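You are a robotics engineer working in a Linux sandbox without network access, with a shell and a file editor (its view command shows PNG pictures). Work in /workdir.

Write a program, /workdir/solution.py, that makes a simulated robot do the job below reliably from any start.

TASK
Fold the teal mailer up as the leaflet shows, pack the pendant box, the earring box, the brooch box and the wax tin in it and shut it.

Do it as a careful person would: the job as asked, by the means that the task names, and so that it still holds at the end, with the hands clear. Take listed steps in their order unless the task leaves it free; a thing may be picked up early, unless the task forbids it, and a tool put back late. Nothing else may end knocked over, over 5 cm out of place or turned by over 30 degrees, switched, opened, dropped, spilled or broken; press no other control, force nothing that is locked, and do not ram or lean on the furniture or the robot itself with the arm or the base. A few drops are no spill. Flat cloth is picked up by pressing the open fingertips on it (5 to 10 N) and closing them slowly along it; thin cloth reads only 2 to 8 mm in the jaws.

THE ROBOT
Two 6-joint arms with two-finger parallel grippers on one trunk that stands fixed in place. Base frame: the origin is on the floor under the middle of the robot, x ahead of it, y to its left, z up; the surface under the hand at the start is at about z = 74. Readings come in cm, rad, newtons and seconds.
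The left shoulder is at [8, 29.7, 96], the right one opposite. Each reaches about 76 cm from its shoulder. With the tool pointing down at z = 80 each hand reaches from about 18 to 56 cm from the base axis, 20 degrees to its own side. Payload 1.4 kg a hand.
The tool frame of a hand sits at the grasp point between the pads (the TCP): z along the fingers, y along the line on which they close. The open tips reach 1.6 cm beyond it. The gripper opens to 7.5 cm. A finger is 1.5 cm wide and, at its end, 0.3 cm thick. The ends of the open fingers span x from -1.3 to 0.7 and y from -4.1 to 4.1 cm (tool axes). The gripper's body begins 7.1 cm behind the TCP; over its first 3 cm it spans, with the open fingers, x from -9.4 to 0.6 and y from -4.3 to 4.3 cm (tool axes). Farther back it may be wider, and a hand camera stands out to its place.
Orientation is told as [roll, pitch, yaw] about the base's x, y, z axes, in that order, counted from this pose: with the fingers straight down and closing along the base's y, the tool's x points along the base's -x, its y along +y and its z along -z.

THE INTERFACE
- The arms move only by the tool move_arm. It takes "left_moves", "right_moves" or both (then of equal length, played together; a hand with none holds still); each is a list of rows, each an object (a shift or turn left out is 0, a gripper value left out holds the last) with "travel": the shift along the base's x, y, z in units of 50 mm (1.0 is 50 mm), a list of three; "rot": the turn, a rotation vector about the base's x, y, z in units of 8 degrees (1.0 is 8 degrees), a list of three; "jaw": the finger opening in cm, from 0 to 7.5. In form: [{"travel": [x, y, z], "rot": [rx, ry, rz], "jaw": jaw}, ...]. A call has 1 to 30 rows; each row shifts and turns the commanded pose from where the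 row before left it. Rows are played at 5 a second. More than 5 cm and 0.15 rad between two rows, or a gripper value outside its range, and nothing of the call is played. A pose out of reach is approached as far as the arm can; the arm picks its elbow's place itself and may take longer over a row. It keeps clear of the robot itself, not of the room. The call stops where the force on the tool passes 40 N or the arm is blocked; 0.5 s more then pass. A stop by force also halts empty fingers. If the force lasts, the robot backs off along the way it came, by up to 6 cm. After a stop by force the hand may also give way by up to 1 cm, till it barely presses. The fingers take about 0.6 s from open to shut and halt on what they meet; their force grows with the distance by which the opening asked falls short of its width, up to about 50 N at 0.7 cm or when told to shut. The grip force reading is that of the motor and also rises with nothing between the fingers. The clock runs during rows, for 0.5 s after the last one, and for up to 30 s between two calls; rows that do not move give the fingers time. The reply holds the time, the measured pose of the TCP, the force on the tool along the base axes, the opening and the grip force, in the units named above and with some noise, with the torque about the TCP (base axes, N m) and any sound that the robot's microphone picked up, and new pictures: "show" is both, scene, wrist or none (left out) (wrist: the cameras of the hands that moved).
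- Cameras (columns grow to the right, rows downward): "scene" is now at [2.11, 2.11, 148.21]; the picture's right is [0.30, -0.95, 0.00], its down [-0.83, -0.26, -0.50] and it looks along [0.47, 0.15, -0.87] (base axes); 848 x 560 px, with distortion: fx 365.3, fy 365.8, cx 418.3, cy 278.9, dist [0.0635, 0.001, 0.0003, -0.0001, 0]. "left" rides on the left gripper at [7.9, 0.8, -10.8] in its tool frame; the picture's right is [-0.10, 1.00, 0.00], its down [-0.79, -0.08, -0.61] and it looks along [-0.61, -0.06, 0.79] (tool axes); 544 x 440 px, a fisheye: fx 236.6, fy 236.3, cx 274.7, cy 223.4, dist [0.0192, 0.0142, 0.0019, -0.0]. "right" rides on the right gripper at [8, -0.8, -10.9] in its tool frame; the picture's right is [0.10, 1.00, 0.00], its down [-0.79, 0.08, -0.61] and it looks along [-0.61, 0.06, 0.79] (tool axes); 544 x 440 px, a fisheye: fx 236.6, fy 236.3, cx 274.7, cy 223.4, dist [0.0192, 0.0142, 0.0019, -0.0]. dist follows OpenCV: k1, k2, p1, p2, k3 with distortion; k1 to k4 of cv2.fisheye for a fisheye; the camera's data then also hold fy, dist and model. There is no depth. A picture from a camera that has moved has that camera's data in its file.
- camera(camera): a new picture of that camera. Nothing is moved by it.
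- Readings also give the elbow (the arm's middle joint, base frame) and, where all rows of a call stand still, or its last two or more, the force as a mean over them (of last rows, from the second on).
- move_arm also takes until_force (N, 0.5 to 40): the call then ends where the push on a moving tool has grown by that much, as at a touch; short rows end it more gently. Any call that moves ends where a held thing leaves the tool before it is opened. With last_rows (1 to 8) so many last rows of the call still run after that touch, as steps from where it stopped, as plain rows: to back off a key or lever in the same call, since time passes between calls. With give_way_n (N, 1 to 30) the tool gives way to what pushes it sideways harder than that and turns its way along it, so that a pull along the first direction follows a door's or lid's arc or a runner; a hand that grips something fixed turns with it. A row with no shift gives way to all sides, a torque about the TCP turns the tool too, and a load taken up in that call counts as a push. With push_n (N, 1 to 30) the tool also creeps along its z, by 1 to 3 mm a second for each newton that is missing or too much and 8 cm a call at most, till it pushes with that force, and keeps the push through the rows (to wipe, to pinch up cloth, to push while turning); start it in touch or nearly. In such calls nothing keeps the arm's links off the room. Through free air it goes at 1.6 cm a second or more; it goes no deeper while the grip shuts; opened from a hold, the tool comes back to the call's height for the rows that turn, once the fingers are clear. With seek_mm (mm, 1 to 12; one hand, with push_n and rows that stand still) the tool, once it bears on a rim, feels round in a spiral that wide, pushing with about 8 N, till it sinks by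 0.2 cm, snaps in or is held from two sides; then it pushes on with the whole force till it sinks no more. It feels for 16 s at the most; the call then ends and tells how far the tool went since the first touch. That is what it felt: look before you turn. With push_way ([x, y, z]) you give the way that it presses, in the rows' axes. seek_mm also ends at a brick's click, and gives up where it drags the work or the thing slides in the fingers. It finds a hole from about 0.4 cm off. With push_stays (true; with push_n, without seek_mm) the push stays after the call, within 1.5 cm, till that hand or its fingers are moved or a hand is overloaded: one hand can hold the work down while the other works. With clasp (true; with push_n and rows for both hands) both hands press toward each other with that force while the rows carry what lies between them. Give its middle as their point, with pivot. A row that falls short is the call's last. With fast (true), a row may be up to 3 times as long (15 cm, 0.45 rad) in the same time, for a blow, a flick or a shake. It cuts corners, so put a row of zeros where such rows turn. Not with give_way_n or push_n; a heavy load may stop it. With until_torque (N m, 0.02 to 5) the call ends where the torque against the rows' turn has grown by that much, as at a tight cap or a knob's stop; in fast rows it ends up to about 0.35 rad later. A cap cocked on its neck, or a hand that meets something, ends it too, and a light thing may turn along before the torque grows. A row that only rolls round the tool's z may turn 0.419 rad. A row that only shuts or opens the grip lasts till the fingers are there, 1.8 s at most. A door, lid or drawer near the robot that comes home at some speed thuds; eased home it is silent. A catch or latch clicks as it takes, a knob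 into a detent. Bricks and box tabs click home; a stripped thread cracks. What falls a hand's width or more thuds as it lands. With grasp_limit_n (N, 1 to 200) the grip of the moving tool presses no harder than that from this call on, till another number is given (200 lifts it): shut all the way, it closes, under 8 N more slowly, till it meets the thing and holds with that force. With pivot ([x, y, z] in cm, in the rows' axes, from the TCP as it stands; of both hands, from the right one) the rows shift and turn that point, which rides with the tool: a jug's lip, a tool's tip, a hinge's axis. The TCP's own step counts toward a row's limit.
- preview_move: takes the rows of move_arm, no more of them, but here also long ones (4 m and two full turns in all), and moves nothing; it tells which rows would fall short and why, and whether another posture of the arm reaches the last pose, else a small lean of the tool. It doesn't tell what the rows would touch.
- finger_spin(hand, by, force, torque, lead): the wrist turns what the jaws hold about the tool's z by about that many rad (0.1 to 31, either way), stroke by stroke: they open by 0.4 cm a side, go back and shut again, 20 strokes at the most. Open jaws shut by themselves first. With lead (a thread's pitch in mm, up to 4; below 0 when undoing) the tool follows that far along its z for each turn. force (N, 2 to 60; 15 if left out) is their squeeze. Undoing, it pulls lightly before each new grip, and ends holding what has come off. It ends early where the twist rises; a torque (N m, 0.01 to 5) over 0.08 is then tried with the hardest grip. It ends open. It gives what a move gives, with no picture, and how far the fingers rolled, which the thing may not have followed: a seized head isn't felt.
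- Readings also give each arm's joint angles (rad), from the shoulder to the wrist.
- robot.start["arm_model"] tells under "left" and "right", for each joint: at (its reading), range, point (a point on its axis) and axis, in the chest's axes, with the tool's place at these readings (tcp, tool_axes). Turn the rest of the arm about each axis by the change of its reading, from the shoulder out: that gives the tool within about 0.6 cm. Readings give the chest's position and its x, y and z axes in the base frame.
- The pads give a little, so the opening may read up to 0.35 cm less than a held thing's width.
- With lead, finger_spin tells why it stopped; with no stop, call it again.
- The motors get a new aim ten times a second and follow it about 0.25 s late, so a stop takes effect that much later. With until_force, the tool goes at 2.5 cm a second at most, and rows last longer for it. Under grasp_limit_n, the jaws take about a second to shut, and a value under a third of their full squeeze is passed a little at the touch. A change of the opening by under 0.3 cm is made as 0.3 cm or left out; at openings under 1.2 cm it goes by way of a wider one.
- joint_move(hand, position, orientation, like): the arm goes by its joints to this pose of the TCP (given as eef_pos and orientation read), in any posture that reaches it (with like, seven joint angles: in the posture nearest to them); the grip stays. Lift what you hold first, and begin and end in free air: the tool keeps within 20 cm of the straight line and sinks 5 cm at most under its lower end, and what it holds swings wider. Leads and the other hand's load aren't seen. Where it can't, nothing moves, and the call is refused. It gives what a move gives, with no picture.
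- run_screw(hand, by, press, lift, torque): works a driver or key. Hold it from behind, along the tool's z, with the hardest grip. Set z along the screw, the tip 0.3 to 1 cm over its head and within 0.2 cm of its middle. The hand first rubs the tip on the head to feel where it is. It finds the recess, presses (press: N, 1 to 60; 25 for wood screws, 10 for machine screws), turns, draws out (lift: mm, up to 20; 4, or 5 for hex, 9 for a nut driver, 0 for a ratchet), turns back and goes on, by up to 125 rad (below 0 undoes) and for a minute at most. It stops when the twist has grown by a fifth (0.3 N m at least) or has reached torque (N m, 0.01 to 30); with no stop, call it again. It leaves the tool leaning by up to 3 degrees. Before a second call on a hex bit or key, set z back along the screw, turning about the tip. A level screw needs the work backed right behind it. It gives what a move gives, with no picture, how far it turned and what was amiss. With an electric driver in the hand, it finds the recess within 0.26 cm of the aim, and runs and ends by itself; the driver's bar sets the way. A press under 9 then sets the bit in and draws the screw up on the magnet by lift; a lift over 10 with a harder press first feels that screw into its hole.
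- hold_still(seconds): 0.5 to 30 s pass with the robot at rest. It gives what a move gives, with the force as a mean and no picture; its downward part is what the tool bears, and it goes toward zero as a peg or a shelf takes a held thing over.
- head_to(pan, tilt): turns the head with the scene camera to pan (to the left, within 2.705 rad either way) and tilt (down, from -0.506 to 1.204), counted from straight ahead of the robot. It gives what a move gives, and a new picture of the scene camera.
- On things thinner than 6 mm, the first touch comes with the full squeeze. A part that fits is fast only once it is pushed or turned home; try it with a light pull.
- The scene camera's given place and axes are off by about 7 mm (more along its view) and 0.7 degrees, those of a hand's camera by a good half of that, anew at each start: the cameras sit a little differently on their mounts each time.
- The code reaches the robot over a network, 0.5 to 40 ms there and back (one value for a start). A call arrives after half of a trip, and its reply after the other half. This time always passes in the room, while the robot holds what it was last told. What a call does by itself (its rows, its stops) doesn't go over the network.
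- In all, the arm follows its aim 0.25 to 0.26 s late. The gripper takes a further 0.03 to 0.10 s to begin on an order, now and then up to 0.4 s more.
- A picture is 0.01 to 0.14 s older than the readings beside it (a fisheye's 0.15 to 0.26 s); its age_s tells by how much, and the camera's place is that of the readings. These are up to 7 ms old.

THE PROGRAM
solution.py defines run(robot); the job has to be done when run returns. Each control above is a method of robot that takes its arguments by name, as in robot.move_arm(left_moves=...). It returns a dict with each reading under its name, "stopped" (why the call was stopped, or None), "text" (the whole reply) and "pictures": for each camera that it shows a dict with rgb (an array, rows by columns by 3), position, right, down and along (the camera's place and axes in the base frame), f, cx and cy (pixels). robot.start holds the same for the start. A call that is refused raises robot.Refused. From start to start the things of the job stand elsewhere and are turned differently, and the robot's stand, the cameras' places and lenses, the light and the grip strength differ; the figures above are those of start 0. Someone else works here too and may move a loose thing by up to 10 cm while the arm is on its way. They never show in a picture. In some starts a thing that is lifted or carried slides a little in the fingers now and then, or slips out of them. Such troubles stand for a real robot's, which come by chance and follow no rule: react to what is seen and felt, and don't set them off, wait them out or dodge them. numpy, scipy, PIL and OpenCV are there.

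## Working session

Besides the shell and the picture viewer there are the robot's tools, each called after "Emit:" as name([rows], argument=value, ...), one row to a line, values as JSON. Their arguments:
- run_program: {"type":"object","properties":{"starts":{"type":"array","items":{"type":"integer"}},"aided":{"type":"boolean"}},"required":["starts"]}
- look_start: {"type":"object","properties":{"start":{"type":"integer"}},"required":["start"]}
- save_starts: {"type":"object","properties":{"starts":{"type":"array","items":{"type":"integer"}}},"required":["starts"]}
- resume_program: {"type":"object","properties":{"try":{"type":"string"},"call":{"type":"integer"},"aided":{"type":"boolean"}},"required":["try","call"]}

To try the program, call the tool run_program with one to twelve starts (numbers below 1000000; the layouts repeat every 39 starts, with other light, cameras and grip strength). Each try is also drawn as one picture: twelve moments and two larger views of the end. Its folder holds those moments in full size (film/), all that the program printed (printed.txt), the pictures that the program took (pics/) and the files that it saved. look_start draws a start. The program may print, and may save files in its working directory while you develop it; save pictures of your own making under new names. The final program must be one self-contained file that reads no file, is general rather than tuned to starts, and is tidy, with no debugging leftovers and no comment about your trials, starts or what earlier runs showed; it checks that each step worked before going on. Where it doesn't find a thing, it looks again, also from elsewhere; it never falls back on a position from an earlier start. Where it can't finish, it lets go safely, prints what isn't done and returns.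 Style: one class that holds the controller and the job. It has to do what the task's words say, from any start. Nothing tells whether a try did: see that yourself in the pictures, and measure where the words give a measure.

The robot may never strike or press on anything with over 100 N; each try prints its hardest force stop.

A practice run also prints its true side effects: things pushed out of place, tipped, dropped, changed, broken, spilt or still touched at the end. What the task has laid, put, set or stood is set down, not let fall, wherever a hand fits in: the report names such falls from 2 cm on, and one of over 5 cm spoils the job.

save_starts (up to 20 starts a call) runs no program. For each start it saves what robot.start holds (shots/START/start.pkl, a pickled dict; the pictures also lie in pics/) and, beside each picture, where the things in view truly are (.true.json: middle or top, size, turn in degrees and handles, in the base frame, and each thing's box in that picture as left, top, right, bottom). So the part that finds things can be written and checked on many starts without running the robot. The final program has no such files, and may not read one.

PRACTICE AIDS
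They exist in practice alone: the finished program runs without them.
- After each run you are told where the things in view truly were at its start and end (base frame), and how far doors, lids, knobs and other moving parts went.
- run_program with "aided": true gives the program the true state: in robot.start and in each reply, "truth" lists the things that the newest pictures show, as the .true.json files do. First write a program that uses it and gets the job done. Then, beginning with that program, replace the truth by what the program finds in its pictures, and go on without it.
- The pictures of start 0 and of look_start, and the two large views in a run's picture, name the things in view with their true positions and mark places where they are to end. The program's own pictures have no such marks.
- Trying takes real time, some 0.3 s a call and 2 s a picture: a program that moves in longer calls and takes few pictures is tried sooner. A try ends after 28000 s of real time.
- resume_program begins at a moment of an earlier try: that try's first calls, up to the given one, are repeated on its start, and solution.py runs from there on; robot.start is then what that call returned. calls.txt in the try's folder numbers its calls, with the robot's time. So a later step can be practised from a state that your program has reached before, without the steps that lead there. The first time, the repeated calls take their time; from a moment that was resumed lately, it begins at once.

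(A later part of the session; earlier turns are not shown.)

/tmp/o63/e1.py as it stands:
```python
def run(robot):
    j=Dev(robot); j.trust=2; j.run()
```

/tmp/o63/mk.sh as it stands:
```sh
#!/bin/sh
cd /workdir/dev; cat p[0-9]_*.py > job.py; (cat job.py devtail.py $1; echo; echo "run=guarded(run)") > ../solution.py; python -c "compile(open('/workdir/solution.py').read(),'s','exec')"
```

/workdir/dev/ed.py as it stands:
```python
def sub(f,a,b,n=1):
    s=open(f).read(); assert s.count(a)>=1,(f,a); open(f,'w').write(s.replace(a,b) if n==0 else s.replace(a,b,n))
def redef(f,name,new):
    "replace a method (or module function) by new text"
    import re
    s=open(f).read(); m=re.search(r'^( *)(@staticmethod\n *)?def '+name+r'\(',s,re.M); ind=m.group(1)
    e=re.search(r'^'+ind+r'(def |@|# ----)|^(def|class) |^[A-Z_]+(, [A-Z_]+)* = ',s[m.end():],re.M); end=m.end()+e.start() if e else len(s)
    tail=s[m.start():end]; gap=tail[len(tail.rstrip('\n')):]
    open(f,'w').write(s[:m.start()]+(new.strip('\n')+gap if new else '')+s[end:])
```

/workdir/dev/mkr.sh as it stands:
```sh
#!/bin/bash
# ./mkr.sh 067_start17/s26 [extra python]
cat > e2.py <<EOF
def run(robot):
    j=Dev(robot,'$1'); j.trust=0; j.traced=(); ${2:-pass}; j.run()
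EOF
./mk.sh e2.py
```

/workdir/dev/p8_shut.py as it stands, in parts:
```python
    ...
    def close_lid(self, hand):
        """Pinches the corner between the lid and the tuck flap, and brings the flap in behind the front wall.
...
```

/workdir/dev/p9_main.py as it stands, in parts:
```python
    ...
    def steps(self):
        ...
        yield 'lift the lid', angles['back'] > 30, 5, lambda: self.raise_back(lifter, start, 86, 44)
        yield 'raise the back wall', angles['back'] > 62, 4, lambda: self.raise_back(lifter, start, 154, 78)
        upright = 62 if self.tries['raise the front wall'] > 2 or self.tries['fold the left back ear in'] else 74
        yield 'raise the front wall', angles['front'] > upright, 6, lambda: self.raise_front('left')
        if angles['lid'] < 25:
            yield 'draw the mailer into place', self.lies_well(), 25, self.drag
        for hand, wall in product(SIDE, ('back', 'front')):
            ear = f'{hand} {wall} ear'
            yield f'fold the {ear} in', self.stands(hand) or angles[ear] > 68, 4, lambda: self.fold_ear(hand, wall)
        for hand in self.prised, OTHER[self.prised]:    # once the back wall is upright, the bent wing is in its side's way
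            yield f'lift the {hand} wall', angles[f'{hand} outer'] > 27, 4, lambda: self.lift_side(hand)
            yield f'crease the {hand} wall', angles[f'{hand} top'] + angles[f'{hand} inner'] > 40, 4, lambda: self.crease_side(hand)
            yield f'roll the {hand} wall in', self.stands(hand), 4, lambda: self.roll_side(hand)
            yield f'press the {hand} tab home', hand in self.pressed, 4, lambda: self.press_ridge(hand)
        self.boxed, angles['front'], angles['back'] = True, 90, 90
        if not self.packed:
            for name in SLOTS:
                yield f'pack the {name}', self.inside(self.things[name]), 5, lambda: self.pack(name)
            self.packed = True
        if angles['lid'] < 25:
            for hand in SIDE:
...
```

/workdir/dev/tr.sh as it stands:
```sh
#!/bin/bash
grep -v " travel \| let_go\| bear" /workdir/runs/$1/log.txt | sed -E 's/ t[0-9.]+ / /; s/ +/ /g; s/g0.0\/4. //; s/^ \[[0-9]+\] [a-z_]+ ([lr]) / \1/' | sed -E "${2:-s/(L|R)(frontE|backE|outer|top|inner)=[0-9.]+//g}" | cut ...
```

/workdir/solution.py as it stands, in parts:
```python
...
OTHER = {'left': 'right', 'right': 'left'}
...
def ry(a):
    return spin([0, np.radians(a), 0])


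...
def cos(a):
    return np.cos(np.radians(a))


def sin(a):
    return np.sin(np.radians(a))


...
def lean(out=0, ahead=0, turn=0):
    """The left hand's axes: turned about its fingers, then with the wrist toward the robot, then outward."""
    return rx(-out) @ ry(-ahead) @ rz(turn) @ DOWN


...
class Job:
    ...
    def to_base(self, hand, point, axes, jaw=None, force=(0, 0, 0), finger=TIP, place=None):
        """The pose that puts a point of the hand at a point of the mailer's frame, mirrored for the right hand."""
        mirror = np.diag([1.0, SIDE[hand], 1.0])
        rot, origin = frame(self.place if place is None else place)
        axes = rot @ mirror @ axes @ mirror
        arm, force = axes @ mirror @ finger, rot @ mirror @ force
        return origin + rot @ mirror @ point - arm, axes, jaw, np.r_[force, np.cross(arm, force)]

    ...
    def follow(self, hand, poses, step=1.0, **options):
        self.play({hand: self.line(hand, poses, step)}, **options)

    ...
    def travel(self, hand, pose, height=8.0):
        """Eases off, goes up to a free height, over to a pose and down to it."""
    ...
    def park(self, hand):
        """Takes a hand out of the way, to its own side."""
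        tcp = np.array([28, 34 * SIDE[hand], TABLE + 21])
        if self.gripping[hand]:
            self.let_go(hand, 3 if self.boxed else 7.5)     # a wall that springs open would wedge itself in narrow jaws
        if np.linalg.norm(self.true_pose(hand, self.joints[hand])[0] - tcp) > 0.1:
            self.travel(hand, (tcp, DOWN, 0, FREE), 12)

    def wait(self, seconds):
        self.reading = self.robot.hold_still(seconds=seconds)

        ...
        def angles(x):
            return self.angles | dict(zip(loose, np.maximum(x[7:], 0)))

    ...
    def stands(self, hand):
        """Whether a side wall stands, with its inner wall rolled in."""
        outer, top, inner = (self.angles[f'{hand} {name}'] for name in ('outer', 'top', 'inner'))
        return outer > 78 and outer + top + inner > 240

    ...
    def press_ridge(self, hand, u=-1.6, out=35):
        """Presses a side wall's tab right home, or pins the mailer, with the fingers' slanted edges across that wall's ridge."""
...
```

Emit:
resume_program(try="085_start74", call=528, aided=true)

```text
start 74: the program ran to its end; ended at 1173 s after 55 calls; force stops 0; side effects: none; picture: runs/090_start74/film.png
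truly, at the start (base frame, cm): teal mailer middle [35.2, 3.8, 74.1], turned -108.0 degrees; pendant box middle [49.5, 28.7, 74.9], turned 18.0 degrees; teal mailer inside top [35.5, 3.6, 74.3], turned -108.0 degrees; earring box middle [34.7, -21.3, 74.9], turned -48.0 degrees; brooch box middle [47.5, -21.9, 74.9], turned 139.0 degrees; wax tin middle [51.8, 20.8, 74.8], turned 22.0 degrees; teal mailer right outer wall middle [31.6, -7.2, 74.1], turned to -0.0 degrees (shut 90.0, open 0.0); teal mailer right wall top middle [30.7, -10.0, 74.1], turned to -0.0 degrees (shut 90.0, open 0.0); teal mailer left front ear middle [31.1, 16.3, 74.1], turned to -0.0 degrees (shut 90.0, open 0.0); teal mailer right inner wall middle [29.9, -12.8, 74.1], turned to -0.0 degrees (shut 90.0, open 0.0); teal mailer right back ear middle [39.2, -8.8, 74.1], turned to 0.0 degrees (shut 90.0, open 0.0); teal mailer front wall middle [27.8, 6.1, 74.1], turned to 0.0 degrees (shut 90.0, open 0.0); teal mailer left outer wall middle [38.7, 14.7, 74.1], turned to -0.0 degrees (shut 90.0, open 0.0); teal mailer right front ear middle [24.6, -4.1, 74.1], turned to -0.0 degrees (shut 90.0, open 0.0); teal mailer left wall top middle [39.6, 17.6, 74.1], turned to -0.0 degrees (shut 90.0, open 0.0); teal mailer left inner wall middle [40.5, 20.3, 74.1], turned to -0.0 degrees (shut 90.0, open 0.0)
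truly, at the end (base frame, cm): teal mailer middle [41.1, -0.2, 74.1], turned -88.0 degrees; pendant box middle [43.5, 2.4, 75.2], turned 92.0 degrees; teal mailer inside top [41.5, -0.2, 74.3], turned -88.0 degrees; earring box middle [44.2, -3.5, 75.2], turned -88.0 degrees; brooch box middle [39.5, 2.7, 75.2], turned 92.0 degrees; wax tin middle [39.6, -3.8, 75.1], turned 26.0 degrees; teal mailer left lid wing middle [44.0, 7.8, 84.5], turned to 85.3 degrees (shut 90.0, open 0.0); teal mailer right wall top middle [41.5, -8.7, 79.4], turned to 93.7 degrees (shut 90.0, open 0.0); teal mailer right lid wing middle [44.7, -7.9, 84.5], turned to 84.9 degrees (shut 90.0, open 0.0); teal mailer left wall top middle [40.8, 8.3, 79.5], turned to 90.2 degrees (shut 90.0, open 0.0); teal mailer right outer wall middle [41.5, -9.1, 76.8], turned to 89.5 degrees (shut 90.0, open 0.0); teal mailer left outer wall middle [40.8, 8.6, 76.8], turned to 89.5 degrees (shut 90.0, open 0.0); teal mailer right inner wall middle [41.4, -8.3, 76.8], turned to 85.5 degrees (shut 90.0, open 0.0); teal mailer left inner wall middle [40.8, 7.9, 76.9], turned to 89.1 degrees (shut 90.0, open 0.0); teal mailer tuck flap middle [44.0, -0.1, 89.8], turned to 78.6 degrees (shut 90.0, open 0.0); teal mailer front wall middle [36.0, -0.4, 76.8], turned to 89.6 degrees (shut 90.0, open 0.0)
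truly, parts that move: teal mailer right outer wall turns from 90 (shut) to 0 (open) degrees: -0 at the start, -0 to 90.4 on the way, 89.5 at the end; teal mailer right wall top turns from 90 (shut) to 0 (open) degrees: -0 at the start, -0 to 99.3 on the way, 93.7 at the end; teal mailer left front ear turns from 90 (shut) to 0 (open) degrees: -0 at the start, -9.8 to 137 on the way, 89.4 at the end; teal mailer right inner wall turns from 90 (shut) to 0 (open) degrees: -0 at the start, -0 to 109.5 on the way, 85.5 at the end; teal mailer right back ear turns from 90 (shut) to 0 (open) degrees: 0 at the start, -7.7 to 135.6 on the way, 89.6 at the end; teal mailer front wall turns from 90 (shut) to 0 (open) degrees: 0 at the start, -0.1 to 139.4 on the way, 89.6 at the end; teal mailer left outer wall turns from 90 (shut) to 0 (open) degrees: -0 at the start, -0 to 90.4 on the way, 89.5 at the end; teal mailer right front ear turns from 90 (shut) to 0 (open) degrees: -0 at the start, -9.8 to 136.9 on the way, 89.4 at the end
Not done: shut the lid, and all that follows it (stop here).
```

```bash
cd /workdir/dev; sed -E 's/ t[0-9.]+ / /; s/ +/ /g' ../runs/090_start74/log.txt | cut -c1-150 | head -40
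```

```text
32 shut the lid
 [530] travel r [-2.8 6.4 7.4] g3.0/0 F[-1. 0. 2.] front=89.5 back=89.4 tuck=45.6 RfrontE=89.4 RbackE=89.4 Router=89.5 Rtop=93.7 Rinner=85.5 Rwing=85.
 [532] bear r [-2.9 6.4 5.8] g3.0/0 F[-0. -0. 5.] 
 [534] bear r [-3.1 6.5 5.5] g3.0/0 F[ 2. 0. 18.] 
 [536] travel l [ 3.5 1.3 19.9] g2.6/0 F[ 3. -2. 1.] 
 [538] close_lid l [ 3.3 1.5 17.6] g2.6/0 F[-1. -0. 3.] lid=-1.6 tuck=68.4 Lwing=85.3
 [540] close_lid l [ 3.1 1.5 16.5] g2.6/0 F[-2. -0. 4.] tuck=83.3
 [542] close_lid l [ 3.1 1.5 15.5] g2.6/0 F[ 0. -0. 7.] tuck=96.2
 [544] close_lid l [ 3.6 1.4 14.9] g2.6/0 F[-2. 2. 9.] back=87.7 lid=-5.1 tuck=117.3
 [546] close_lid l [ 3.6 1.4 13.7] g2.6/0 F[-2. 0. 6.] lid=-8.4 tuck=139.7
 [548] close_lid l [ 3. 1.6 13.3] g2.1/0 F[-1. -1. 3.] tuck=137.9
 [550] travel r [-15.2 32.8 19.2] g0.0/42 F[ 2. -0. 0.] lid=-1.6 tuck=135.2 LbackE=89.4 Louter=89.4 Ltop=90.2 Linner=89.1 41.9 -0.3 1.0
 [552] close_lid l [ 1.8 1.6 12.9] g2.1/0 F[ 2. -1. 4.] lid=0.1
 [554] close_lid l [-0.4 2. 11.4] g2.1/0 F[ 2. -1. 0.] back=89.5 tuck=80.3 LfrontE=89.4
 [556] close_lid l [-2.1 2.1 9.9] g2.1/0 F[ 2. -2. -1.] tuck=78.7
 [558] close_lid l [-3.2 1.9 8.3] g2.1/0 F[-1. 0. 1.] 
 [560] close_lid l [-3.4 1.8 7.3] g2.1/0 F[-0. -0. 2.] 
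 [562] close_lid l [-3.6 1.7 6.5] g2.1/0 F[-0. 0. 3.] 
 [564] close_lid l [-3.9 1.7 6.6] g2.5/0 F[ 1. -2. -3.] 41.4 -0.3 2.0
 [566] close_lid l [-4.6 1.8 6.8] g2.8/0 F[-1. -0. -2.] 41.1 -0.2 2.0
 [568] close_lid l [-5. 1.8 7.2] g3.2/0 F[-1. 1. -1.] 
 [570] close_lid l [-5.9 2. 6.7] g5.0/0 F[ 0. -1. -1.] 
 [572] close_lid l [-6.2 2. 6. ] g5.0/0 F[-1. 2. 0.] 
 [574] close_lid l [-6.5 2.1 4.8] g5.0/0 F[-1. 0. 1.] 
 [576] close_lid l [-7.4 2.8 3.8] g5.0/0 F[ 1. -1. -0.] 
 [579] travel l [-12.7 34.8 19.4] g0.0/41 F[ 0. -1. 0.] 
 [583] P[41.2 -0.4 1.9] err [ 0.3 0. -0.1] | tuck=79 | fit 0.033 cpu 3
```

```bash
cd /workdir/dev; cat > /tmp/e.py <<'EOF'
from ed import *
redef('p8_shut.py','close_lid','''    def close_lid(self, hand):
        """Pinches the corner between the lid and the tuck flap, and brings the flap in behind the front wall.

        A blunt corner would slip out of the jaws and take the mailer with it, so they squeeze it to a sharp one.
        """
        def cornered(lid, pitch, depth=2.0, gap=2.1, down=0, behind=0):
            along, across = np.array([-sin(lid), 0, cos(lid)]), np.array([-cos(lid), 0, -sin(lid)])
            point = [5.15, 2, 5.46] + (9.96 - depth) * along - (0.15 + behind) * across
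            return self.to_base(hand, point, ry(-pitch) @ lean(30, 0, -90), gap, [0, 0, -down], [0.7, gap / 2, 1.6])

        start = self.angles['lid']
        pitch = 3 + 0.75 * start
        if start < 15:
            self.press_ridge(OTHER[hand], -2.6, 47)
        self.travel(hand, cornered(start, pitch, -4.5, 3.4, behind=1.2), 22)
        for depth in (-2, -1, 0, 1, 2):
            self.follow(hand, [cornered(start, pitch, depth, 3.4, np.interp(depth, [-2, 0], [0, 2.5]), 1.2)], 0.6)
        self.follow(hand, [cornered(start, pitch, 2, 2.7, 3, 0.5)] * 2 + [cornered(start + 3, pitch, down=3)] * 3)
        self.park(OTHER[hand])
        for lid in (15, 30, 45, 58, 65, 72):
            if lid > start + 3:
                self.angles.update(lid=lid, tuck=90)
                self.follow(hand, [cornered(lid, 0.8 * lid, down=2)], 0.7)
        for stop in ((73, 50, 1.8, 2.5), (74, 35, 1.6, 2.8), (75, 15, 1.6, 3.2), (76, 15, 1.6, 5)):
            self.follow(hand, [cornered(*stop, down=1.5)], 0.7)
        for lid, down in ((82, 2), (90, 3), (92, 6)):
            self.angles['lid'] = lid
            self.follow(hand, [cornered(lid, 12, 1.6, 5, down)], 0.5)
        self.wait(30)
''')
EOF
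PYTHONPATH=. python /tmp/e.py;  ./mkr.sh 085_start74/s31 "j.traced=('shut',); j.stop_at=33"; grep -c behind=1.2 ../solution.py
```

```text
1
```

Emit:
resume_program(try="085_start74", call=528, aided=true)

```text
start 74: the program ran to its end; ended at 1175 s after 57 calls; force stops 0; side effects: none; picture: runs/091_start74/film.png
truly, at the start (base frame, cm): teal mailer middle [35.2, 3.8, 74.1], turned -108.0 degrees; pendant box middle [49.5, 28.7, 74.9], turned 18.0 degrees; teal mailer inside top [35.5, 3.6, 74.3], turned -108.0 degrees; earring box middle [34.7, -21.3, 74.9], turned -48.0 degrees; brooch box middle [47.5, -21.9, 74.9], turned 139.0 degrees; wax tin middle [51.8, 20.8, 74.8], turned 22.0 degrees; teal mailer right outer wall middle [31.6, -7.2, 74.1], turned to -0.0 degrees (shut 90.0, open 0.0); teal mailer right wall top middle [30.7, -10.0, 74.1], turned to -0.0 degrees (shut 90.0, open 0.0); teal mailer left front ear middle [31.1, 16.3, 74.1], turned to -0.0 degrees (shut 90.0, open 0.0); teal mailer right inner wall middle [29.9, -12.8, 74.1], turned to -0.0 degrees (shut 90.0, open 0.0); teal mailer right back ear middle [39.2, -8.8, 74.1], turned to 0.0 degrees (shut 90.0, open 0.0); teal mailer front wall middle [27.8, 6.1, 74.1], turned to 0.0 degrees (shut 90.0, open 0.0); teal mailer left outer wall middle [38.7, 14.7, 74.1], turned to -0.0 degrees (shut 90.0, open 0.0); teal mailer right front ear middle [24.6, -4.1, 74.1], turned to -0.0 degrees (shut 90.0, open 0.0); teal mailer left wall top middle [39.6, 17.6, 74.1], turned to -0.0 degrees (shut 90.0, open 0.0); teal mailer left inner wall middle [40.5, 20.3, 74.1], turned to -0.0 degrees (shut 90.0, open 0.0)
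truly, at the end (base frame, cm): teal mailer left wall top middle [40.2, 8.5, 79.5], turned to 90.0 degrees (shut 90.0, open 0.0); teal mailer right wall top middle [41.1, -8.5, 79.4], turned to 93.7 degrees (shut 90.0, open 0.0); teal mailer left outer wall middle [40.2, 8.8, 76.8], turned to 89.5 degrees (shut 90.0, open 0.0); teal mailer right outer wall middle [41.1, -8.9, 76.8], turned to 89.5 degrees (shut 90.0, open 0.0); teal mailer left inner wall middle [40.3, 8.1, 76.9], turned to 89.2 degrees (shut 90.0, open 0.0); teal mailer right inner wall middle [41.1, -8.1, 76.8], turned to 85.5 degrees (shut 90.0, open 0.0); teal mailer right lid wing middle [41.1, -7.7, 77.3], turned to 88.8 degrees (shut 90.0, open 0.0); teal mailer front wall middle [35.5, -0.3, 76.8], turned to 89.1 degrees (shut 90.0, open 0.0); teal mailer lid middle [40.7, 0.0, 79.2], turned to 91.3 degrees (shut 90.0, open 0.0); teal mailer back wall middle [45.8, 0.2, 76.8], turned to 91.4 degrees (shut 90.0, open 0.0)
truly, parts that move: teal mailer right outer wall turns from 90 (shut) to 0 (open) degrees: -0 at the start, -0 to 90 on the way, 89.5 at the end; teal mailer right wall top turns from 90 (shut) to 0 (open) degrees: -0 at the start, -0 to 93.8 on the way, 93.7 at the end; teal mailer left front ear turns from 90 (shut) to 0 (open) degrees: -0 at the start, -0 to -0 on the way, -0 at the end; teal mailer right inner wall turns from 90 (shut) to 0 (open) degrees: -0 at the start, -0 to 85.5 on the way, 85.5 at the end; teal mailer right back ear turns from 90 (shut) to 0 (open) degrees: 0 at the start, 0 to 0 on the way, 0 at the end; teal mailer front wall turns from 90 (shut) to 0 (open) degrees: 0 at the start, 0 to 89.5 on the way, 89.1 at the end; teal mailer left outer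 wall turns from 90 (shut) to 0 (open) degrees: -0 at the start, -0 to 89.5 on the way, 89.5 at the end; teal mailer right front ear turns from 90 (shut) to 0 (open) degrees: -0 at the start, -0 to -0 on the way, -0 at the end
The mailer is folded, packed and shut.
```

```bash
cd /workdir/dev; sed -E 's/ t[0-9.]+ / /; s/ +/ /g' ../runs/091_start74/log.txt | cut -c1-120 | head -40
```

```text
32 shut the lid
 [530] travel r [-2.7 6.4 7.3] g3.0/0 F[-2. -0. 1.] front=89.5 back=89.4 tuck=45.6 Router=89.5 Ltop=90.2 Rtop=93.7 Rinne
 [532] bear r [-2.9 6.4 5.8] g3.0/0 F[ 2. -1. 6.] Linner=89.0
 [534] bear r [-3.1 6.5 5.5] g3.0/0 F[ 0. 0. 18.] 
 [536] travel l [ 4.1 1.3 19.7] g3.4/0 F[ 3. -1. 2.] 
 [538] close_lid l [ 4.7 1.5 17.6] g3.4/0 F[ 1. -0. 1.] lid=3.4 tuck=49.7
 [540] close_lid l [ 4.5 1.5 16.5] g3.4/0 F[ 1. -1. 3.] lid=6.4 tuck=57.2
 [542] close_lid l [ 3.9 1.6 15.6] g3.4/1 F[ 0. -0. 8.] lid=8.7 tuck=81.0
 [544] close_lid l [ 3.7 1.6 14.8] g3.4/1 F[-0. 0. 10.] lid=10.6 tuck=104.1
 [546] close_lid l [ 3.6 1.5 13.5] g3.4/1 F[-2. 0. 5.] lid=5.3 tuck=125.9
 [547] close_lid stopped in row 5 (left hand): the held thing left the tool; the commanded pose is now the measured one 
 [549] close_lid l [ 3.7 1.5 13.4] g1.9/3 F[ 1. -2. 4.] tuck=140.9
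 [550] close_lid l [ 3.7 1.5 13.4] g1.9/3 F[ 1. -2. 4.] 
 [552] travel r [-15. 33.3 18.8] g0.0/43 F[0. 0. 0.] Louter=89.5
 [554] close_lid l [ 2.2 1.4 13.1] g1.9/2 F[ 2. -1. 1.] back=91.4 lid=12.6
 [556] close_lid l [ 0.6 1.3 12.3] g1.9/3 F[ 3. -1. 3.] lid=24.5
 [558] close_lid l [-1. 1.4 11. ] g1.9/3 F[ 3. -2. 2.] lid=39.3
 [560] close_lid l [-2.3 1.4 9.5] g2.0/4 F[1. 0. 4.] lid=52.6 Lwing=87.7 Rwing=87.7
 [562] close_lid l [-2.8 1.5 8.5] g1.9/4 F[-2. 1. 5.] lid=61.1 tuck=138.0
 [564] close_lid l [-3.2 1.5 7.4] g2.0/5 F[-1. 0. 4.] lid=69.4
 [566] close_lid l [-3.6 1.6 7.3] g2.5/3 F[ 0. -1. 0.] tuck=123.6 41.2 -0.3 3.0
 [568] close_lid l [-4. 1.5 7.4] g2.6/3 F[ 0. -1. 0.] tuck=112.7
 [570] close_lid l [-4.3 1.5 7.7] g3.2/0 F[-1. 1. 2.] tuck=102.9
 [572] close_lid l [-4.9 1.4 7.4] g5.0/1 F[2. 0. 2.] 
 [574] close_lid l [-5.1 1.5 6.6] g5.0/0 F[-0. 0. 2.] lid=76.4 tuck=100.3
 [576] close_lid l [-5.4 1.5 5.4] g5.0/1 F[-1. 1. 3.] lid=86.9 tuck=92.6
 [578] close_lid l [-5.8 1.8 4.8] g5.0/1 F[-1. 0. 9.] lid=91.2 tuck=88.5 40.7 0.0 3.0
 [581] travel l [-12.4 35.3 19.3] g0.0/42 F[-1. -0. -1.] 
 [585] P[40.6 -0.2 2.6] err [ 0.1 -0. -0.2] | back=91 lid=91 tuck=88 Lwing=89 Rwing=89 | fit 0.063 cpu 2
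```

```bash
cd /workdir/dev; cat > /tmp/e.py <<'EOF'
from ed import *
sub('p9_main.py',"angles[ear] > 68, 4,","angles[ear] > 68, 7,")
sub('p9_main.py',"self.stands(hand), 4, lambda: self.roll_side","self.stands(hand), 5, lambda: self.roll_side")
EOF
PYTHONPATH=. python /tmp/e.py; ./mk.sh e1.py; tail -5 ../solution.py; grep -c "angles\[ear\] > 68, 7" ../solution.py
```

```text
    return run
def run(robot):
    j=Dev(robot); j.trust=0; j.traced=(); j.run()

run=guarded(run)
1
```

Emit:
run_program(starts=[82,107,115,84,94,112], aided=true)

```text
start 82: the program ran to its end; ended at 1069 s after 469 calls; force stops 2, the hardest at 40 N; side effects: none; picture: runs/092_start82/film.png
truly, at the start (base frame, cm): teal mailer middle [49.4, -5.5, 74.1], turned -91.0 degrees; pendant box middle [57.4, 17.2, 74.9], turned -144.0 degrees; teal mailer inside top [49.8, -5.5, 74.3], turned -91.0 degrees; earring box middle [68.7, -24.7, 74.9], turned 102.0 degrees; brooch box middle [45.2, -30.4, 74.9], turned -18.0 degrees; wax tin middle [72.1, 9.7, 74.8], turned -78.0 degrees; teal mailer right front ear middle [41.6, -16.1, 74.1], turned to -0.0 degrees (shut 90.0, open 0.0); teal mailer front wall middle [41.6, -5.4, 74.1], turned to 0.0 degrees (shut 90.0, open 0.0); teal mailer right outer wall middle [49.2, -17.0, 74.1], turned to -0.0 degrees (shut 90.0, open 0.0); teal mailer right wall top middle [49.2, -20.0, 74.1], turned to -0.0 degrees (shut 90.0, open 0.0); teal mailer right inner wall middle [49.1, -22.9, 74.1], turned to -0.0 degrees (shut 90.0, open 0.0); teal mailer left front ear middle [41.9, 5.3, 74.1], turned to -0.0 degrees (shut 90.0, open 0.0); teal mailer right back ear middle [56.9, -16.4, 74.1], turned to 0.0 degrees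 (shut 90.0, open 0.0); teal mailer back wall middle [57.2, -5.7, 74.1], turned to -0.0 degrees (shut 90.0, open 0.0); teal mailer left outer wall middle [49.6, 6.0, 74.1], turned to -0.0 degrees (shut 90.0, open 0.0); teal mailer left wall top middle [49.7, 9.0, 74.1], turned to -0.0 degrees (shut 90.0, open 0.0)
truly, at the end (base frame, cm): teal mailer middle [42.6, -0.2, 74.1], turned -90.0 degrees; pendant box middle [48.6, 30.6, 74.9], turned -90.0 degrees; teal mailer inside top [43.0, -0.2, 74.3], turned -90.0 degrees; earring box middle [48.5, -31.1, 74.9], turned 89.0 degrees; brooch box middle [38.5, -31.2, 74.9], turned 90.0 degrees; wax tin middle [38.8, 30.3, 74.8], turned -96.0 degrees; teal mailer right inner wall middle [42.6, -17.0, 76.5], turned to -0.4 degrees (shut 90.0, open 0.0); teal mailer right wall top middle [42.6, -14.6, 74.9], turned to 27.9 degrees (shut 90.0, open 0.0); teal mailer left lid wing middle [47.3, 9.4, 84.5], turned to 15.4 degrees (shut 90.0, open 0.0); teal mailer right lid wing middle [47.8, -9.8, 84.5], turned to 0.0 degrees (shut 90.0, open 0.0); teal mailer right front ear middle [39.6, -9.0, 76.7], turned to 81.8 degrees (shut 90.0, open 0.0); teal mailer left wall top middle [42.6, 8.4, 79.5], turned to 84.8 degrees (shut 90.0, open 0.0); teal mailer right outer wall middle [42.6, -11.7, 74.4], turned to 5.8 degrees (shut 90.0, open 0.0); teal mailer left outer wall middle [42.6, 8.7, 76.8], turned to 89.5 degrees (shut 90.0, open 0.0); teal mailer left inner wall middle [42.6, 8.0, 76.9], turned to 94.4 degrees (shut 90.0, open 0.0); teal mailer right back ear middle [45.7, -9.3, 76.7], turned to 73.5 degrees (shut 90.0, open 0.0)
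truly, parts that move: teal mailer right front ear turns from 90 (shut) to 0 (open) degrees: -0 at the start, -1.8 to 141.5 on the way, 81.8 at the end; teal mailer front wall turns from 90 (shut) to 0 (open) degrees: 0 at the start, 0 to 135.3 on the way, 88.5 at the end; teal mailer right outer wall turns from 90 (shut) to 0 (open) degrees: -0 at the start, -0 to 7 on the way, 5.8 at the end; teal mailer right wall top turns from 90 (shut) to 0 (open) degrees: -0 at the start, -0 to 27.9 on the way, 27.9 at the end; teal mailer right inner wall turns from 90 (shut) to 0 (open) degrees: -0 at the start, -1.2 to 0.5 on the way, -0.4 at the end; teal mailer left front ear turns from 90 (shut) to 0 (open) degrees: -0 at the start, -1.8 to 138.9 on the way, 89.4 at the end; teal mailer right back ear turns from 90 (shut) to 0 (open) degrees: 0 at the start, -7.4 to 124.5 on the way, 73.5 at the end; teal mailer back wall turns from 90 (shut) to 0 (open) degrees: -0 at the start, -0.1 to 88.6 on the way, 88.3 at the end
While trying to raise the front wall: a move was cut short (stopped in row 5 (right hand): the force on the tool passed its limit at 40 N (the readings are from after the stop); the commanded pose is now the measured one).
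While trying to lift the right wall: a move was cut short (stopped in row 5 (right hand): the force on the tool passed its limit at 40 N (the readings are from after the stop); the commanded pose is now the measured one).
Not done: lift the right wall, and all that follows it (4 tries have failed).

start 107: the program ran to its end; ended at 1284 s after 597 calls; force stops 0; side effects: none; picture: runs/092_start107/film.png
truly, at the start (base frame, cm): teal mailer middle [47.6, -3.8, 74.1], turned 153.0 degrees; pendant box middle [39.8, 19.0, 74.9], turned 129.0 degrees; teal mailer inside top [47.5, -4.2, 74.3], turned 153.0 degrees; earring box middle [47.1, -34.8, 74.9], turned 102.0 degrees; brooch box middle [58.4, -26.7, 74.9], turned -151.0 degrees; wax tin middle [62.2, 14.4, 74.8], turned -52.0 degrees; teal mailer lid middle [40.7, -17.6, 74.1], turned to -0.0 degrees (shut 90.0, open 0.0); teal mailer right lid wing middle [32.1, -13.3, 74.1], turned to 0.0 degrees (shut 90.0, open 0.0); teal mailer tuck flap middle [37.4, -24.1, 74.1], turned to -0.0 degrees (shut 90.0, open 0.0); teal mailer back wall middle [44.1, -10.8, 74.1], turned to -0.0 degrees (shut 90.0, open 0.0); teal mailer right back ear middle [34.6, -5.8, 74.1], turned to 0.0 degrees (shut 90.0, open 0.0); teal mailer right inner wall middle [32.1, 4.0, 74.1], turned to -0.0 degrees (shut 90.0, open 0.0); teal mailer right wall top middle [34.7, 2.7, 74.1], turned to -0.0 degrees (shut 90.0, open 0.0); teal mailer left lid wing middle [49.2, -22.0, 74.1], turned to 0.0 degrees (shut 90.0, open 0.0); teal mailer right outer wall middle [37.4, 1.4, 74.1], turned to -0.0 degrees (shut 90.0, open 0.0); teal mailer left back ear middle [53.8, -15.5, 74.1], turned to 0.0 degrees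 (shut 90.0, open 0.0)
truly, at the end (base frame, cm): teal mailer left wall top middle [39.9, 11.0, 79.5], turned to 89.5 degrees (shut 90.0, open 0.0); teal mailer left outer wall middle [39.8, 11.4, 76.8], turned to 89.5 degrees (shut 90.0, open 0.0); teal mailer left inner wall middle [39.9, 10.6, 76.9], turned to 89.7 degrees (shut 90.0, open 0.0); teal mailer right wall top middle [41.1, -6.0, 79.4], turned to 92.1 degrees (shut 90.0, open 0.0); teal mailer right outer wall middle [41.1, -6.3, 76.8], turned to 89.5 degrees (shut 90.0, open 0.0); teal mailer right inner wall middle [41.1, -5.6, 76.9], turned to 87.1 degrees (shut 90.0, open 0.0); teal mailer front wall middle [35.3, 2.1, 76.8], turned to 89.1 degrees (shut 90.0, open 0.0); teal mailer lid middle [40.5, 2.5, 79.2], turned to 91.3 degrees (shut 90.0, open 0.0); teal mailer back wall middle [45.6, 2.9, 76.8], turned to 91.4 degrees (shut 90.0, open 0.0)
truly, parts that move: teal mailer lid turns from 90 (shut) to 0 (open) degrees: -0 at the start, -2 to 91.3 on the way, 91.3 at the end; teal mailer right lid wing turns from 90 (shut) to 0 (open) degrees: 0 at the start, 0 to 144.2 on the way, 88.8 at the end; teal mailer tuck flap turns from 90 (shut) to 0 (open) degrees: -0 at the start, -1.8 to 142.5 on the way, 88.2 at the end; teal mailer back wall turns from 90 (shut) to 0 (open) degrees: -0 at the start, -0.1 to 91.5 on the way, 91.4 at the end; teal mailer right back ear turns from 90 (shut) to 0 (open) degrees: 0 at the start, -7.5 to 136.6 on the way, 89.4 at the end; teal mailer right inner wall turns from 90 (shut) to 0 (open) degrees: -0 at the start, -0 to 110.9 on the way, 87.1 at the end; teal mailer right wall top turns from 90 (shut) to 0 (open) degrees: -0 at the start, -0.1 to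 98.7 on the way, 92.1 at the end; teal mailer left lid wing turns from 90 (shut) to 0 (open) degrees: 0 at the start, 0 to 143.4 on the way, 88.8 at the end
While trying to lay the things ready: the jaws missed the wax tin.
The mailer is folded, packed and shut.

start 115: the program ran to its end; ended at 129 s after 109 calls; force stops 0; side effects: none; picture: runs/092_start115/film.png
truly, at the start (base frame, cm): teal mailer middle [45.2, -6.9, 74.1], turned -86.0 degrees; pendant box middle [57.2, 14.4, 74.9], turned -49.0 degrees; teal mailer inside top [45.6, -6.9, 74.3], turned -86.0 degrees; earring box middle [58.8, -24.8, 74.9], turned -165.0 degrees; brooch box middle [52.9, -34.9, 74.9], turned 22.0 degrees; wax tin middle [72.7, 15.1, 74.8], turned -33.0 degrees; teal mailer right front ear middle [38.2, -18.1, 74.1], turned to -0.0 degrees (shut 90.0, open 0.0); teal mailer front wall middle [37.4, -7.4, 74.1], turned to 0.0 degrees (shut 90.0, open 0.0); teal mailer right outer wall middle [45.9, -18.4, 74.1], turned to -0.0 degrees (shut 90.0, open 0.0); teal mailer right wall top middle [46.1, -21.3, 74.1], turned to -0.0 degrees (shut 90.0, open 0.0); teal mailer right inner wall middle [46.3, -24.2, 74.1], turned to -0.0 degrees (shut 90.0, open 0.0); teal mailer left front ear middle [36.8, 3.3, 74.1], turned to -0.0 degrees (shut 90.0, open 0.0); teal mailer right back ear middle [53.5, -17.1, 74.1], turned to 0.0 degrees (shut 90.0, open 0.0); teal mailer back wall middle [53.0, -6.4, 74.1], turned to -0.0 degrees (shut 90.0, open 0.0); teal mailer left outer wall middle [44.4, 4.6, 74.1], turned to -0.0 degrees (shut 90.0, open 0.0); teal mailer left wall top middle [44.2, 7.6, 74.1], turned to -0.0 degrees (shut 90.0, open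 0.0)
truly, at the end (base frame, cm): teal mailer middle [45.2, -6.9, 74.1], turned -86.0 degrees; pendant box middle [57.2, 14.4, 74.9], turned -49.0 degrees; teal mailer inside top [45.6, -6.9, 74.3], turned -86.0 degrees; earring box middle [58.8, -24.8, 74.9], turned -165.0 degrees; brooch box middle [52.9, -34.9, 74.9], turned 22.0 degrees; wax tin middle [72.7, 15.1, 74.8], turned -33.0 degrees; teal mailer right front ear middle [38.2, -18.1, 74.1], turned to -0.0 degrees (shut 90.0, open 0.0); teal mailer right inner wall middle [46.3, -24.2, 74.1], turned to -0.0 degrees (shut 90.0, open 0.0); teal mailer right wall top middle [46.1, -21.3, 74.1], turned to -0.0 degrees (shut 90.0, open 0.0); teal mailer right outer wall middle [45.9, -18.4, 74.1], turned to -0.0 degrees (shut 90.0, open 0.0); teal mailer front wall middle [37.4, -7.4, 74.1], turned to 0.0 degrees (shut 90.0, open 0.0); teal mailer right back ear middle [53.5, -17.1, 74.1], turned to 0.0 degrees (shut 90.0, open 0.0); teal mailer left inner wall middle [44.1, 10.5, 74.1], turned to -0.0 degrees (shut 90.0, open 0.0); teal mailer left wall top middle [44.2, 7.6, 74.1], turned to -0.0 degrees (shut 90.0, open 0.0); teal mailer left front ear middle [36.8, 3.3, 74.1], turned to -0.0 degrees (shut 90.0, open 0.0); teal mailer left outer wall middle [44.4, 4.6, 74.1], turned to -0.0 degrees (shut 90.0, open 0.0)
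truly, parts that move: teal mailer right front ear turns from 90 (shut) to 0 (open) degrees: -0 at the start, -0 to -0 on the way, -0 at the end; teal mailer front wall turns from 90 (shut) to 0 (open) degrees: 0 at the start, 0 to 0 on the way, 0 at the end; teal mailer right outer wall turns from 90 (shut) to 0 (open) degrees: -0 at the start, -0 to -0 on the way, -0 at the end; teal mailer right wall top turns from 90 (shut) to 0 (open) degrees: -0 at the start, -0 to -0 on the way, -0 at the end; teal mailer right inner wall turns from 90 (shut) to 0 (open) degrees: -0 at the start, -0 to -0 on the way, -0 at the end; teal mailer left front ear turns from 90 (shut) to 0 (open) degrees: -0 at the start, -0 to -0 on the way, -0 at the end; teal mailer right back ear turns from 90 (shut) to 0 (open) degrees: 0 at the start, 0 to 0 on the way, 0 at the end; teal mailer back wall turns from 90 (shut) to 0 (open) degrees: -0 at the start, -0 to -0 on the way, -0 at the end
Not done: find the things, and all that follows it (6 tries have failed).

start 84: the program ran to its end; ended at 362 s after 194 calls; force stops 1, the hardest at 40 N; side effects: mailer is still touched; picture: runs/092_start84/film.png
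truly, at the start (base frame, cm): teal mailer middle [34.9, 6.6, 74.1], turned -104.0 degrees; pendant box middle [57.7, 17.3, 74.9], turned 18.0 degrees; teal mailer inside top [35.3, 6.5, 74.3], turned -104.0 degrees; earring box middle [32.4, -19.0, 74.9], turned 42.0 degrees; brooch box middle [52.4, -24.3, 74.9], turned -41.0 degrees; wax tin middle [29.7, 30.6, 74.8], turned -33.0 degrees; teal mailer left outer wall middle [37.6, 17.8, 74.1], turned to -0.0 degrees (shut 90.0, open 0.0); teal mailer left wall top middle [38.3, 20.7, 74.1], turned to -0.0 degrees (shut 90.0, open 0.0); teal mailer left front ear middle [30.0, 18.9, 74.1], turned to -0.0 degrees (shut 90.0, open 0.0); teal mailer left inner wall middle [39.0, 23.5, 74.1], turned to -0.0 degrees (shut 90.0, open 0.0); teal mailer left back ear middle [44.9, 15.2, 74.1], turned to 0.0 degrees (shut 90.0, open 0.0); teal mailer front wall middle [27.3, 8.5, 74.1], turned to 0.0 degrees (shut 90.0, open 0.0); teal mailer right front ear middle [24.9, -2.0, 74.1], turned to -0.0 degrees (shut 90.0, open 0.0); teal mailer right wall top middle [31.5, -7.5, 74.1], turned to -0.0 degrees (shut 90.0, open 0.0); teal mailer right outer wall middle [32.2, -4.6, 74.1], turned to -0.0 degrees (shut 90.0, open 0.0); teal mailer right inner wall middle [30.8, -10.3, 74.1], turned to -0.0 degrees (shut 90.0, open 0.0)
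truly, at the end (base frame, cm): teal mailer middle [43.3, 0.0, 74.1], turned -92.0 degrees; pendant box middle [48.8, 31.5, 74.9], turned 89.0 degrees; teal mailer inside top [43.7, 0.0, 74.3], turned -92.0 degrees; earring box middle [48.4, -32.9, 74.9], turned -90.0 degrees; brooch box middle [38.6, -30.9, 74.9], turned -91.0 degrees; wax tin middle [38.6, 32.8, 74.8], turned -35.0 degrees; teal mailer back wall middle [49.4, -0.2, 76.6], turned to 69.4 degrees (shut 90.0, open 0.0); teal mailer front wall middle [37.2, 0.3, 76.6], turned to 68.5 degrees (shut 90.0, open 0.0); teal mailer right outer wall middle [42.9, -11.5, 74.2], turned to 0.6 degrees (shut 90.0, open 0.0); teal mailer right back ear middle [49.0, -10.9, 76.5], turned to -1.1 degrees (shut 90.0, open 0.0); teal mailer right front ear middle [36.8, -10.4, 76.5], turned to -0.8 degrees (shut 90.0, open 0.0); teal mailer right wall top middle [42.8, -14.4, 74.2], turned to -0.1 degrees (shut 90.0, open 0.0); teal mailer lid middle [51.9, -0.3, 83.9], turned to 2.6 degrees (shut 90.0, open 0.0); teal mailer right lid wing middle [51.0, -9.8, 84.1], turned to 17.3 degrees (shut 90.0, open 0.0); teal mailer right inner wall middle [42.6, -17.3, 74.2], turned to -0.1 degrees (shut 90.0, open 0.0); teal mailer left outer wall middle [43.8, 11.5, 74.2], turned to 0.2 degrees (shut 90.0, open 0.0)
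truly, parts that move: teal mailer left outer wall turns from 90 (shut) to 0 (open) degrees: -0 at the start, -0 to 0.2 on the way, 0.2 at the end; teal mailer left wall top turns from 90 (shut) to 0 (open) degrees: -0 at the start, -0 to 0.3 on the way, 0.3 at the end; teal mailer left front ear turns from 90 (shut) to 0 (open) degrees: -0 at the start, -0.2 to 1.2 on the way, -0.2 at the end; teal mailer left inner wall turns from 90 (shut) to 0 (open) degrees: -0 at the start, -0 to -0 on the way, -0 at the end; teal mailer left back ear turns from 90 (shut) to 0 (open) degrees: 0 at the start, -7.2 to 0 on the way, -1.2 at the end; teal mailer front wall turns from 90 (shut) to 0 (open) degrees: 0 at the start, 0 to 127.2 on the way, 68.5 at the end; teal mailer right front ear turns from 90 (shut) to 0 (open) degrees: -0 at the start, -0.8 to -0 on the way, -0.8 at the end; teal mailer right wall top turns from 90 (shut) to 0 (open) degrees: -0 at the start, -0.1 to -0 on the way, -0.1 at the end
While trying to raise the front wall: a move was cut short (stopped in row 15 (right hand): the force on the tool passed its limit at 40 N (the readings are from after the stop); the commanded pose is now the measured one).
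Not done: raise the front wall, and all that follows it (the hands cannot get clear).

start 94: the program ran to its end; ended at 323 s after 168 calls; force stops 0; side effects: mailer is still touched; picture: runs/092_start94/film.png
truly, at the start (base frame, cm): teal mailer middle [39.5, -14.7, 74.1], turned -102.0 degrees; pendant box middle [50.4, 12.4, 74.9], turned -29.0 degrees; teal mailer inside top [39.9, -14.8, 74.3], turned -102.0 degrees; earring box middle [56.0, -33.9, 74.9], turned -128.0 degrees; brooch box middle [53.3, -41.4, 74.9], turned 95.0 degrees; wax tin middle [55.1, 22.8, 74.8], turned 141.0 degrees; teal mailer right front ear middle [29.8, -23.7, 74.1], turned to -0.0 degrees (shut 90.0, open 0.0); teal mailer right wall top middle [36.5, -28.9, 74.1], turned to -0.0 degrees (shut 90.0, open 0.0); teal mailer right outer wall middle [37.1, -26.0, 74.1], turned to -0.0 degrees (shut 90.0, open 0.0); teal mailer right inner wall middle [35.9, -31.8, 74.1], turned to -0.0 degrees (shut 90.0, open 0.0); teal mailer front wall middle [31.9, -13.2, 74.1], turned to 0.0 degrees (shut 90.0, open 0.0); teal mailer right back ear middle [44.8, -26.8, 74.1], turned to 0.0 degrees (shut 90.0, open 0.0); teal mailer back wall middle [47.1, -16.3, 74.1], turned to -0.0 degrees (shut 90.0, open 0.0); teal mailer right lid wing middle [52.7, -27.3, 74.1], turned to 0.0 degrees (shut 90.0, open 0.0); teal mailer left front ear middle [34.2, -2.7, 74.1], turned to -0.0 degrees (shut 90.0, open 0.0); teal mailer left outer wall middle [41.8, -3.5, 74.1], turned to -0.0 degrees (shut 90.0, open 0.0)
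truly, at the end (base frame, cm): teal mailer middle [42.7, 0.3, 74.1], turned -89.0 degrees; pendant box middle [48.8, 31.6, 74.9], turned -88.0 degrees; teal mailer inside top [43.1, 0.3, 74.3], turned -89.0 degrees; earring box middle [56.0, -33.9, 74.9], turned -128.0 degrees; brooch box middle [53.3, -41.4, 74.9], turned 95.0 degrees; wax tin middle [39.1, 31.6, 74.8], turned 152.0 degrees; teal mailer back wall middle [48.8, 0.4, 76.6], turned to 68.2 degrees (shut 90.0, open 0.0); teal mailer front wall middle [37.2, 0.2, 76.7], turned to 81.7 degrees (shut 90.0, open 0.0); teal mailer right outer wall middle [42.9, -11.2, 74.1], turned to 0.0 degrees (shut 90.0, open 0.0); teal mailer right back ear middle [49.0, -10.3, 76.5], turned to -1.1 degrees (shut 90.0, open 0.0); teal mailer right front ear middle [37.4, -10.6, 76.6], turned to -0.9 degrees (shut 90.0, open 0.0); teal mailer right wall top middle [43.0, -14.2, 74.2], turned to 0.6 degrees (shut 90.0, open 0.0); teal mailer lid middle [51.7, 0.5, 83.7], turned to -0.1 degrees (shut 90.0, open 0.0); teal mailer right lid wing middle [51.4, -9.1, 84.0], turned to 16.1 degrees (shut 90.0, open 0.0); teal mailer right inner wall middle [43.1, -17.1, 74.2], turned to -0.0 degrees (shut 90.0, open 0.0); teal mailer left back ear middle [48.6, 11.1, 76.5], turned to -1.1 degrees (shut 90.0, open 0.0)
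truly, parts that move: teal mailer right front ear turns from 90 (shut) to 0 (open) degrees: -0 at the start, -13.1 to 1.4 on the way, -0.9 at the end; teal mailer right wall top turns from 90 (shut) to 0 (open) degrees: -0 at the start, -0 to 0.6 on the way, 0.6 at the end; teal mailer right outer wall turns from 90 (shut) to 0 (open) degrees: -0 at the start, -0 to 1.6 on the way, 0 at the end; teal mailer right inner wall turns from 90 (shut) to 0 (open) degrees: -0 at the start, -0 to -0 on the way, -0 at the end; teal mailer front wall turns from 90 (shut) to 0 (open) degrees: 0 at the start, 0 to 141 on the way, 81.7 at the end; teal mailer right back ear turns from 90 (shut) to 0 (open) degrees: 0 at the start, -5.9 to 0.3 on the way, -1.1 at the end; teal mailer back wall turns from 90 (shut) to 0 (open) degrees: -0 at the start, -0.1 to 79.4 on the way, 68.2 at the end; teal mailer right lid wing turns from 90 (shut) to 0 (open) degrees: 0 at the start, 0 to 35.9 on the way, 16.1 at the end
Not done: raise the front wall, and all that follows it (the hands cannot get clear).

start 112: the program ran to its end; ended at 1753 s after 753 calls; force stops 1, the hardest at 45 N; side effects: none; picture: runs/092_start112/film.png
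truly, at the start (base frame, cm): teal mailer middle [51.0, -19.0, 74.1], turned 46.0 degrees; pendant box middle [58.0, 4.2, 74.9], turned -121.0 degrees; teal mailer inside top [50.7, -18.7, 74.3], turned 46.0 degrees; earring box middle [69.3, -38.7, 74.9], turned 33.0 degrees; brooch box middle [73.9, -16.8, 74.9], turned 121.0 degrees; wax tin middle [45.9, 11.7, 74.8], turned 162.0 degrees; teal mailer left back ear middle [38.0, -21.4, 74.1], turned to 0.0 degrees (shut 90.0, open 0.0); teal mailer left lid wing middle [33.2, -15.1, 74.1], turned to 0.0 degrees (shut 90.0, open 0.0); teal mailer left wall top middle [40.9, -29.4, 74.1], turned to -0.0 degrees (shut 90.0, open 0.0); teal mailer left inner wall middle [38.9, -31.5, 74.1], turned to 0.0 degrees (shut 90.0, open 0.0); teal mailer left outer wall middle [43.0, -27.2, 74.1], turned to -0.0 degrees (shut 90.0, open 0.0); teal mailer back wall middle [45.4, -13.5, 74.1], turned to -0.0 degrees (shut 90.0, open 0.0); teal mailer lid middle [39.9, -8.2, 74.1], turned to -0.0 degrees (shut 90.0, open 0.0); teal mailer left front ear middle [49.1, -32.0, 74.1], turned to -0.0 degrees (shut 90.0, open 0.0); teal mailer tuck flap middle [34.6, -3.2, 74.1], turned to -0.0 degrees (shut 90.0, open 0.0); teal mailer front wall middle [56.6, -24.4, 74.1], turned to 0.0 degrees (shut 90.0, open 0.0)
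truly, at the end (base frame, cm): teal mailer middle [41.4, -0.2, 74.1], turned -90.0 degrees; pendant box middle [48.6, 30.9, 74.9], turned -75.0 degrees; teal mailer inside top [41.8, -0.2, 74.3], turned -90.0 degrees; earring box middle [52.2, -38.4, 74.9], turned 44.0 degrees; brooch box middle [38.2, -40.4, 74.9], turned 54.0 degrees; wax tin middle [38.0, 31.0, 74.8], turned -167.0 degrees; teal mailer right inner wall middle [41.3, -17.5, 74.2], turned to 0.6 degrees (shut 90.0, open 0.0); teal mailer left wall top middle [41.5, 12.5, 78.2], turned to 38.0 degrees (shut 90.0, open 0.0); teal mailer left inner wall middle [41.5, 10.3, 79.7], turned to 69.9 degrees (shut 90.0, open 0.0); teal mailer right wall top middle [41.3, -14.6, 74.2], turned to 0.5 degrees (shut 90.0, open 0.0); teal mailer right front ear middle [37.1, -9.2, 77.3], turned to 75.1 degrees (shut 90.0, open 0.0); teal mailer left front ear middle [37.2, 8.8, 77.4], turned to 79.0 degrees (shut 90.0, open 0.0); teal mailer left outer wall middle [41.5, 10.6, 76.0], turned to 44.3 degrees (shut 90.0, open 0.0); teal mailer right outer wall middle [41.3, -11.7, 74.2], turned to 0.1 degrees (shut 90.0, open 0.0); teal mailer right lid wing middle [47.8, -9.8, 84.1], turned to 0.1 degrees (shut 90.0, open 0.0); teal mailer left lid wing middle [48.1, 9.4, 84.1], turned to -2.4 degrees (shut 90.0, open 0.0)
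truly, parts that move: teal mailer left back ear turns from 90 (shut) to 0 (open) degrees: 0 at the start, -1.1 to 172 on the way, 94.8 at the end; teal mailer left lid wing turns from 90 (shut) to 0 (open) degrees: 0 at the start, -19.7 to 37.4 on the way, -2.4 at the end; teal mailer left wall top turns from 90 (shut) to 0 (open) degrees: -0 at the start, -0 to 73.2 on the way, 38 at the end; teal mailer left inner wall turns from 90 (shut) to 0 (open) degrees: 0 at the start, 0 to 124.2 on the way, 69.9 at the end; teal mailer left outer wall turns from 90 (shut) to 0 (open) degrees: -0 at the start, -0 to 96 on the way, 44.3 at the end; teal mailer back wall turns from 90 (shut) to 0 (open) degrees: -0 at the start, -0.1 to 88.5 on the way, 69 at the end; teal mailer lid turns from 90 (shut) to 0 (open) degrees: -0 at the start, -1 to 62.2 on the way, 27.5 at the end; teal mailer left front ear turns from 90 (shut) to 0 (open) degrees: -0 at the start, -3 to 136.3 on the way, 79 at the end
While trying to lay the things ready: the jaws missed the wax tin.
While trying to roll the left wall in: a move was cut short (stopped in row 13 (left hand): the force on the tool passed its limit at 45 N (the readings are from after the stop); the commanded pose is now the measured one).
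Not done: roll the left wall in, and all that follows it (5 tries have failed).
```

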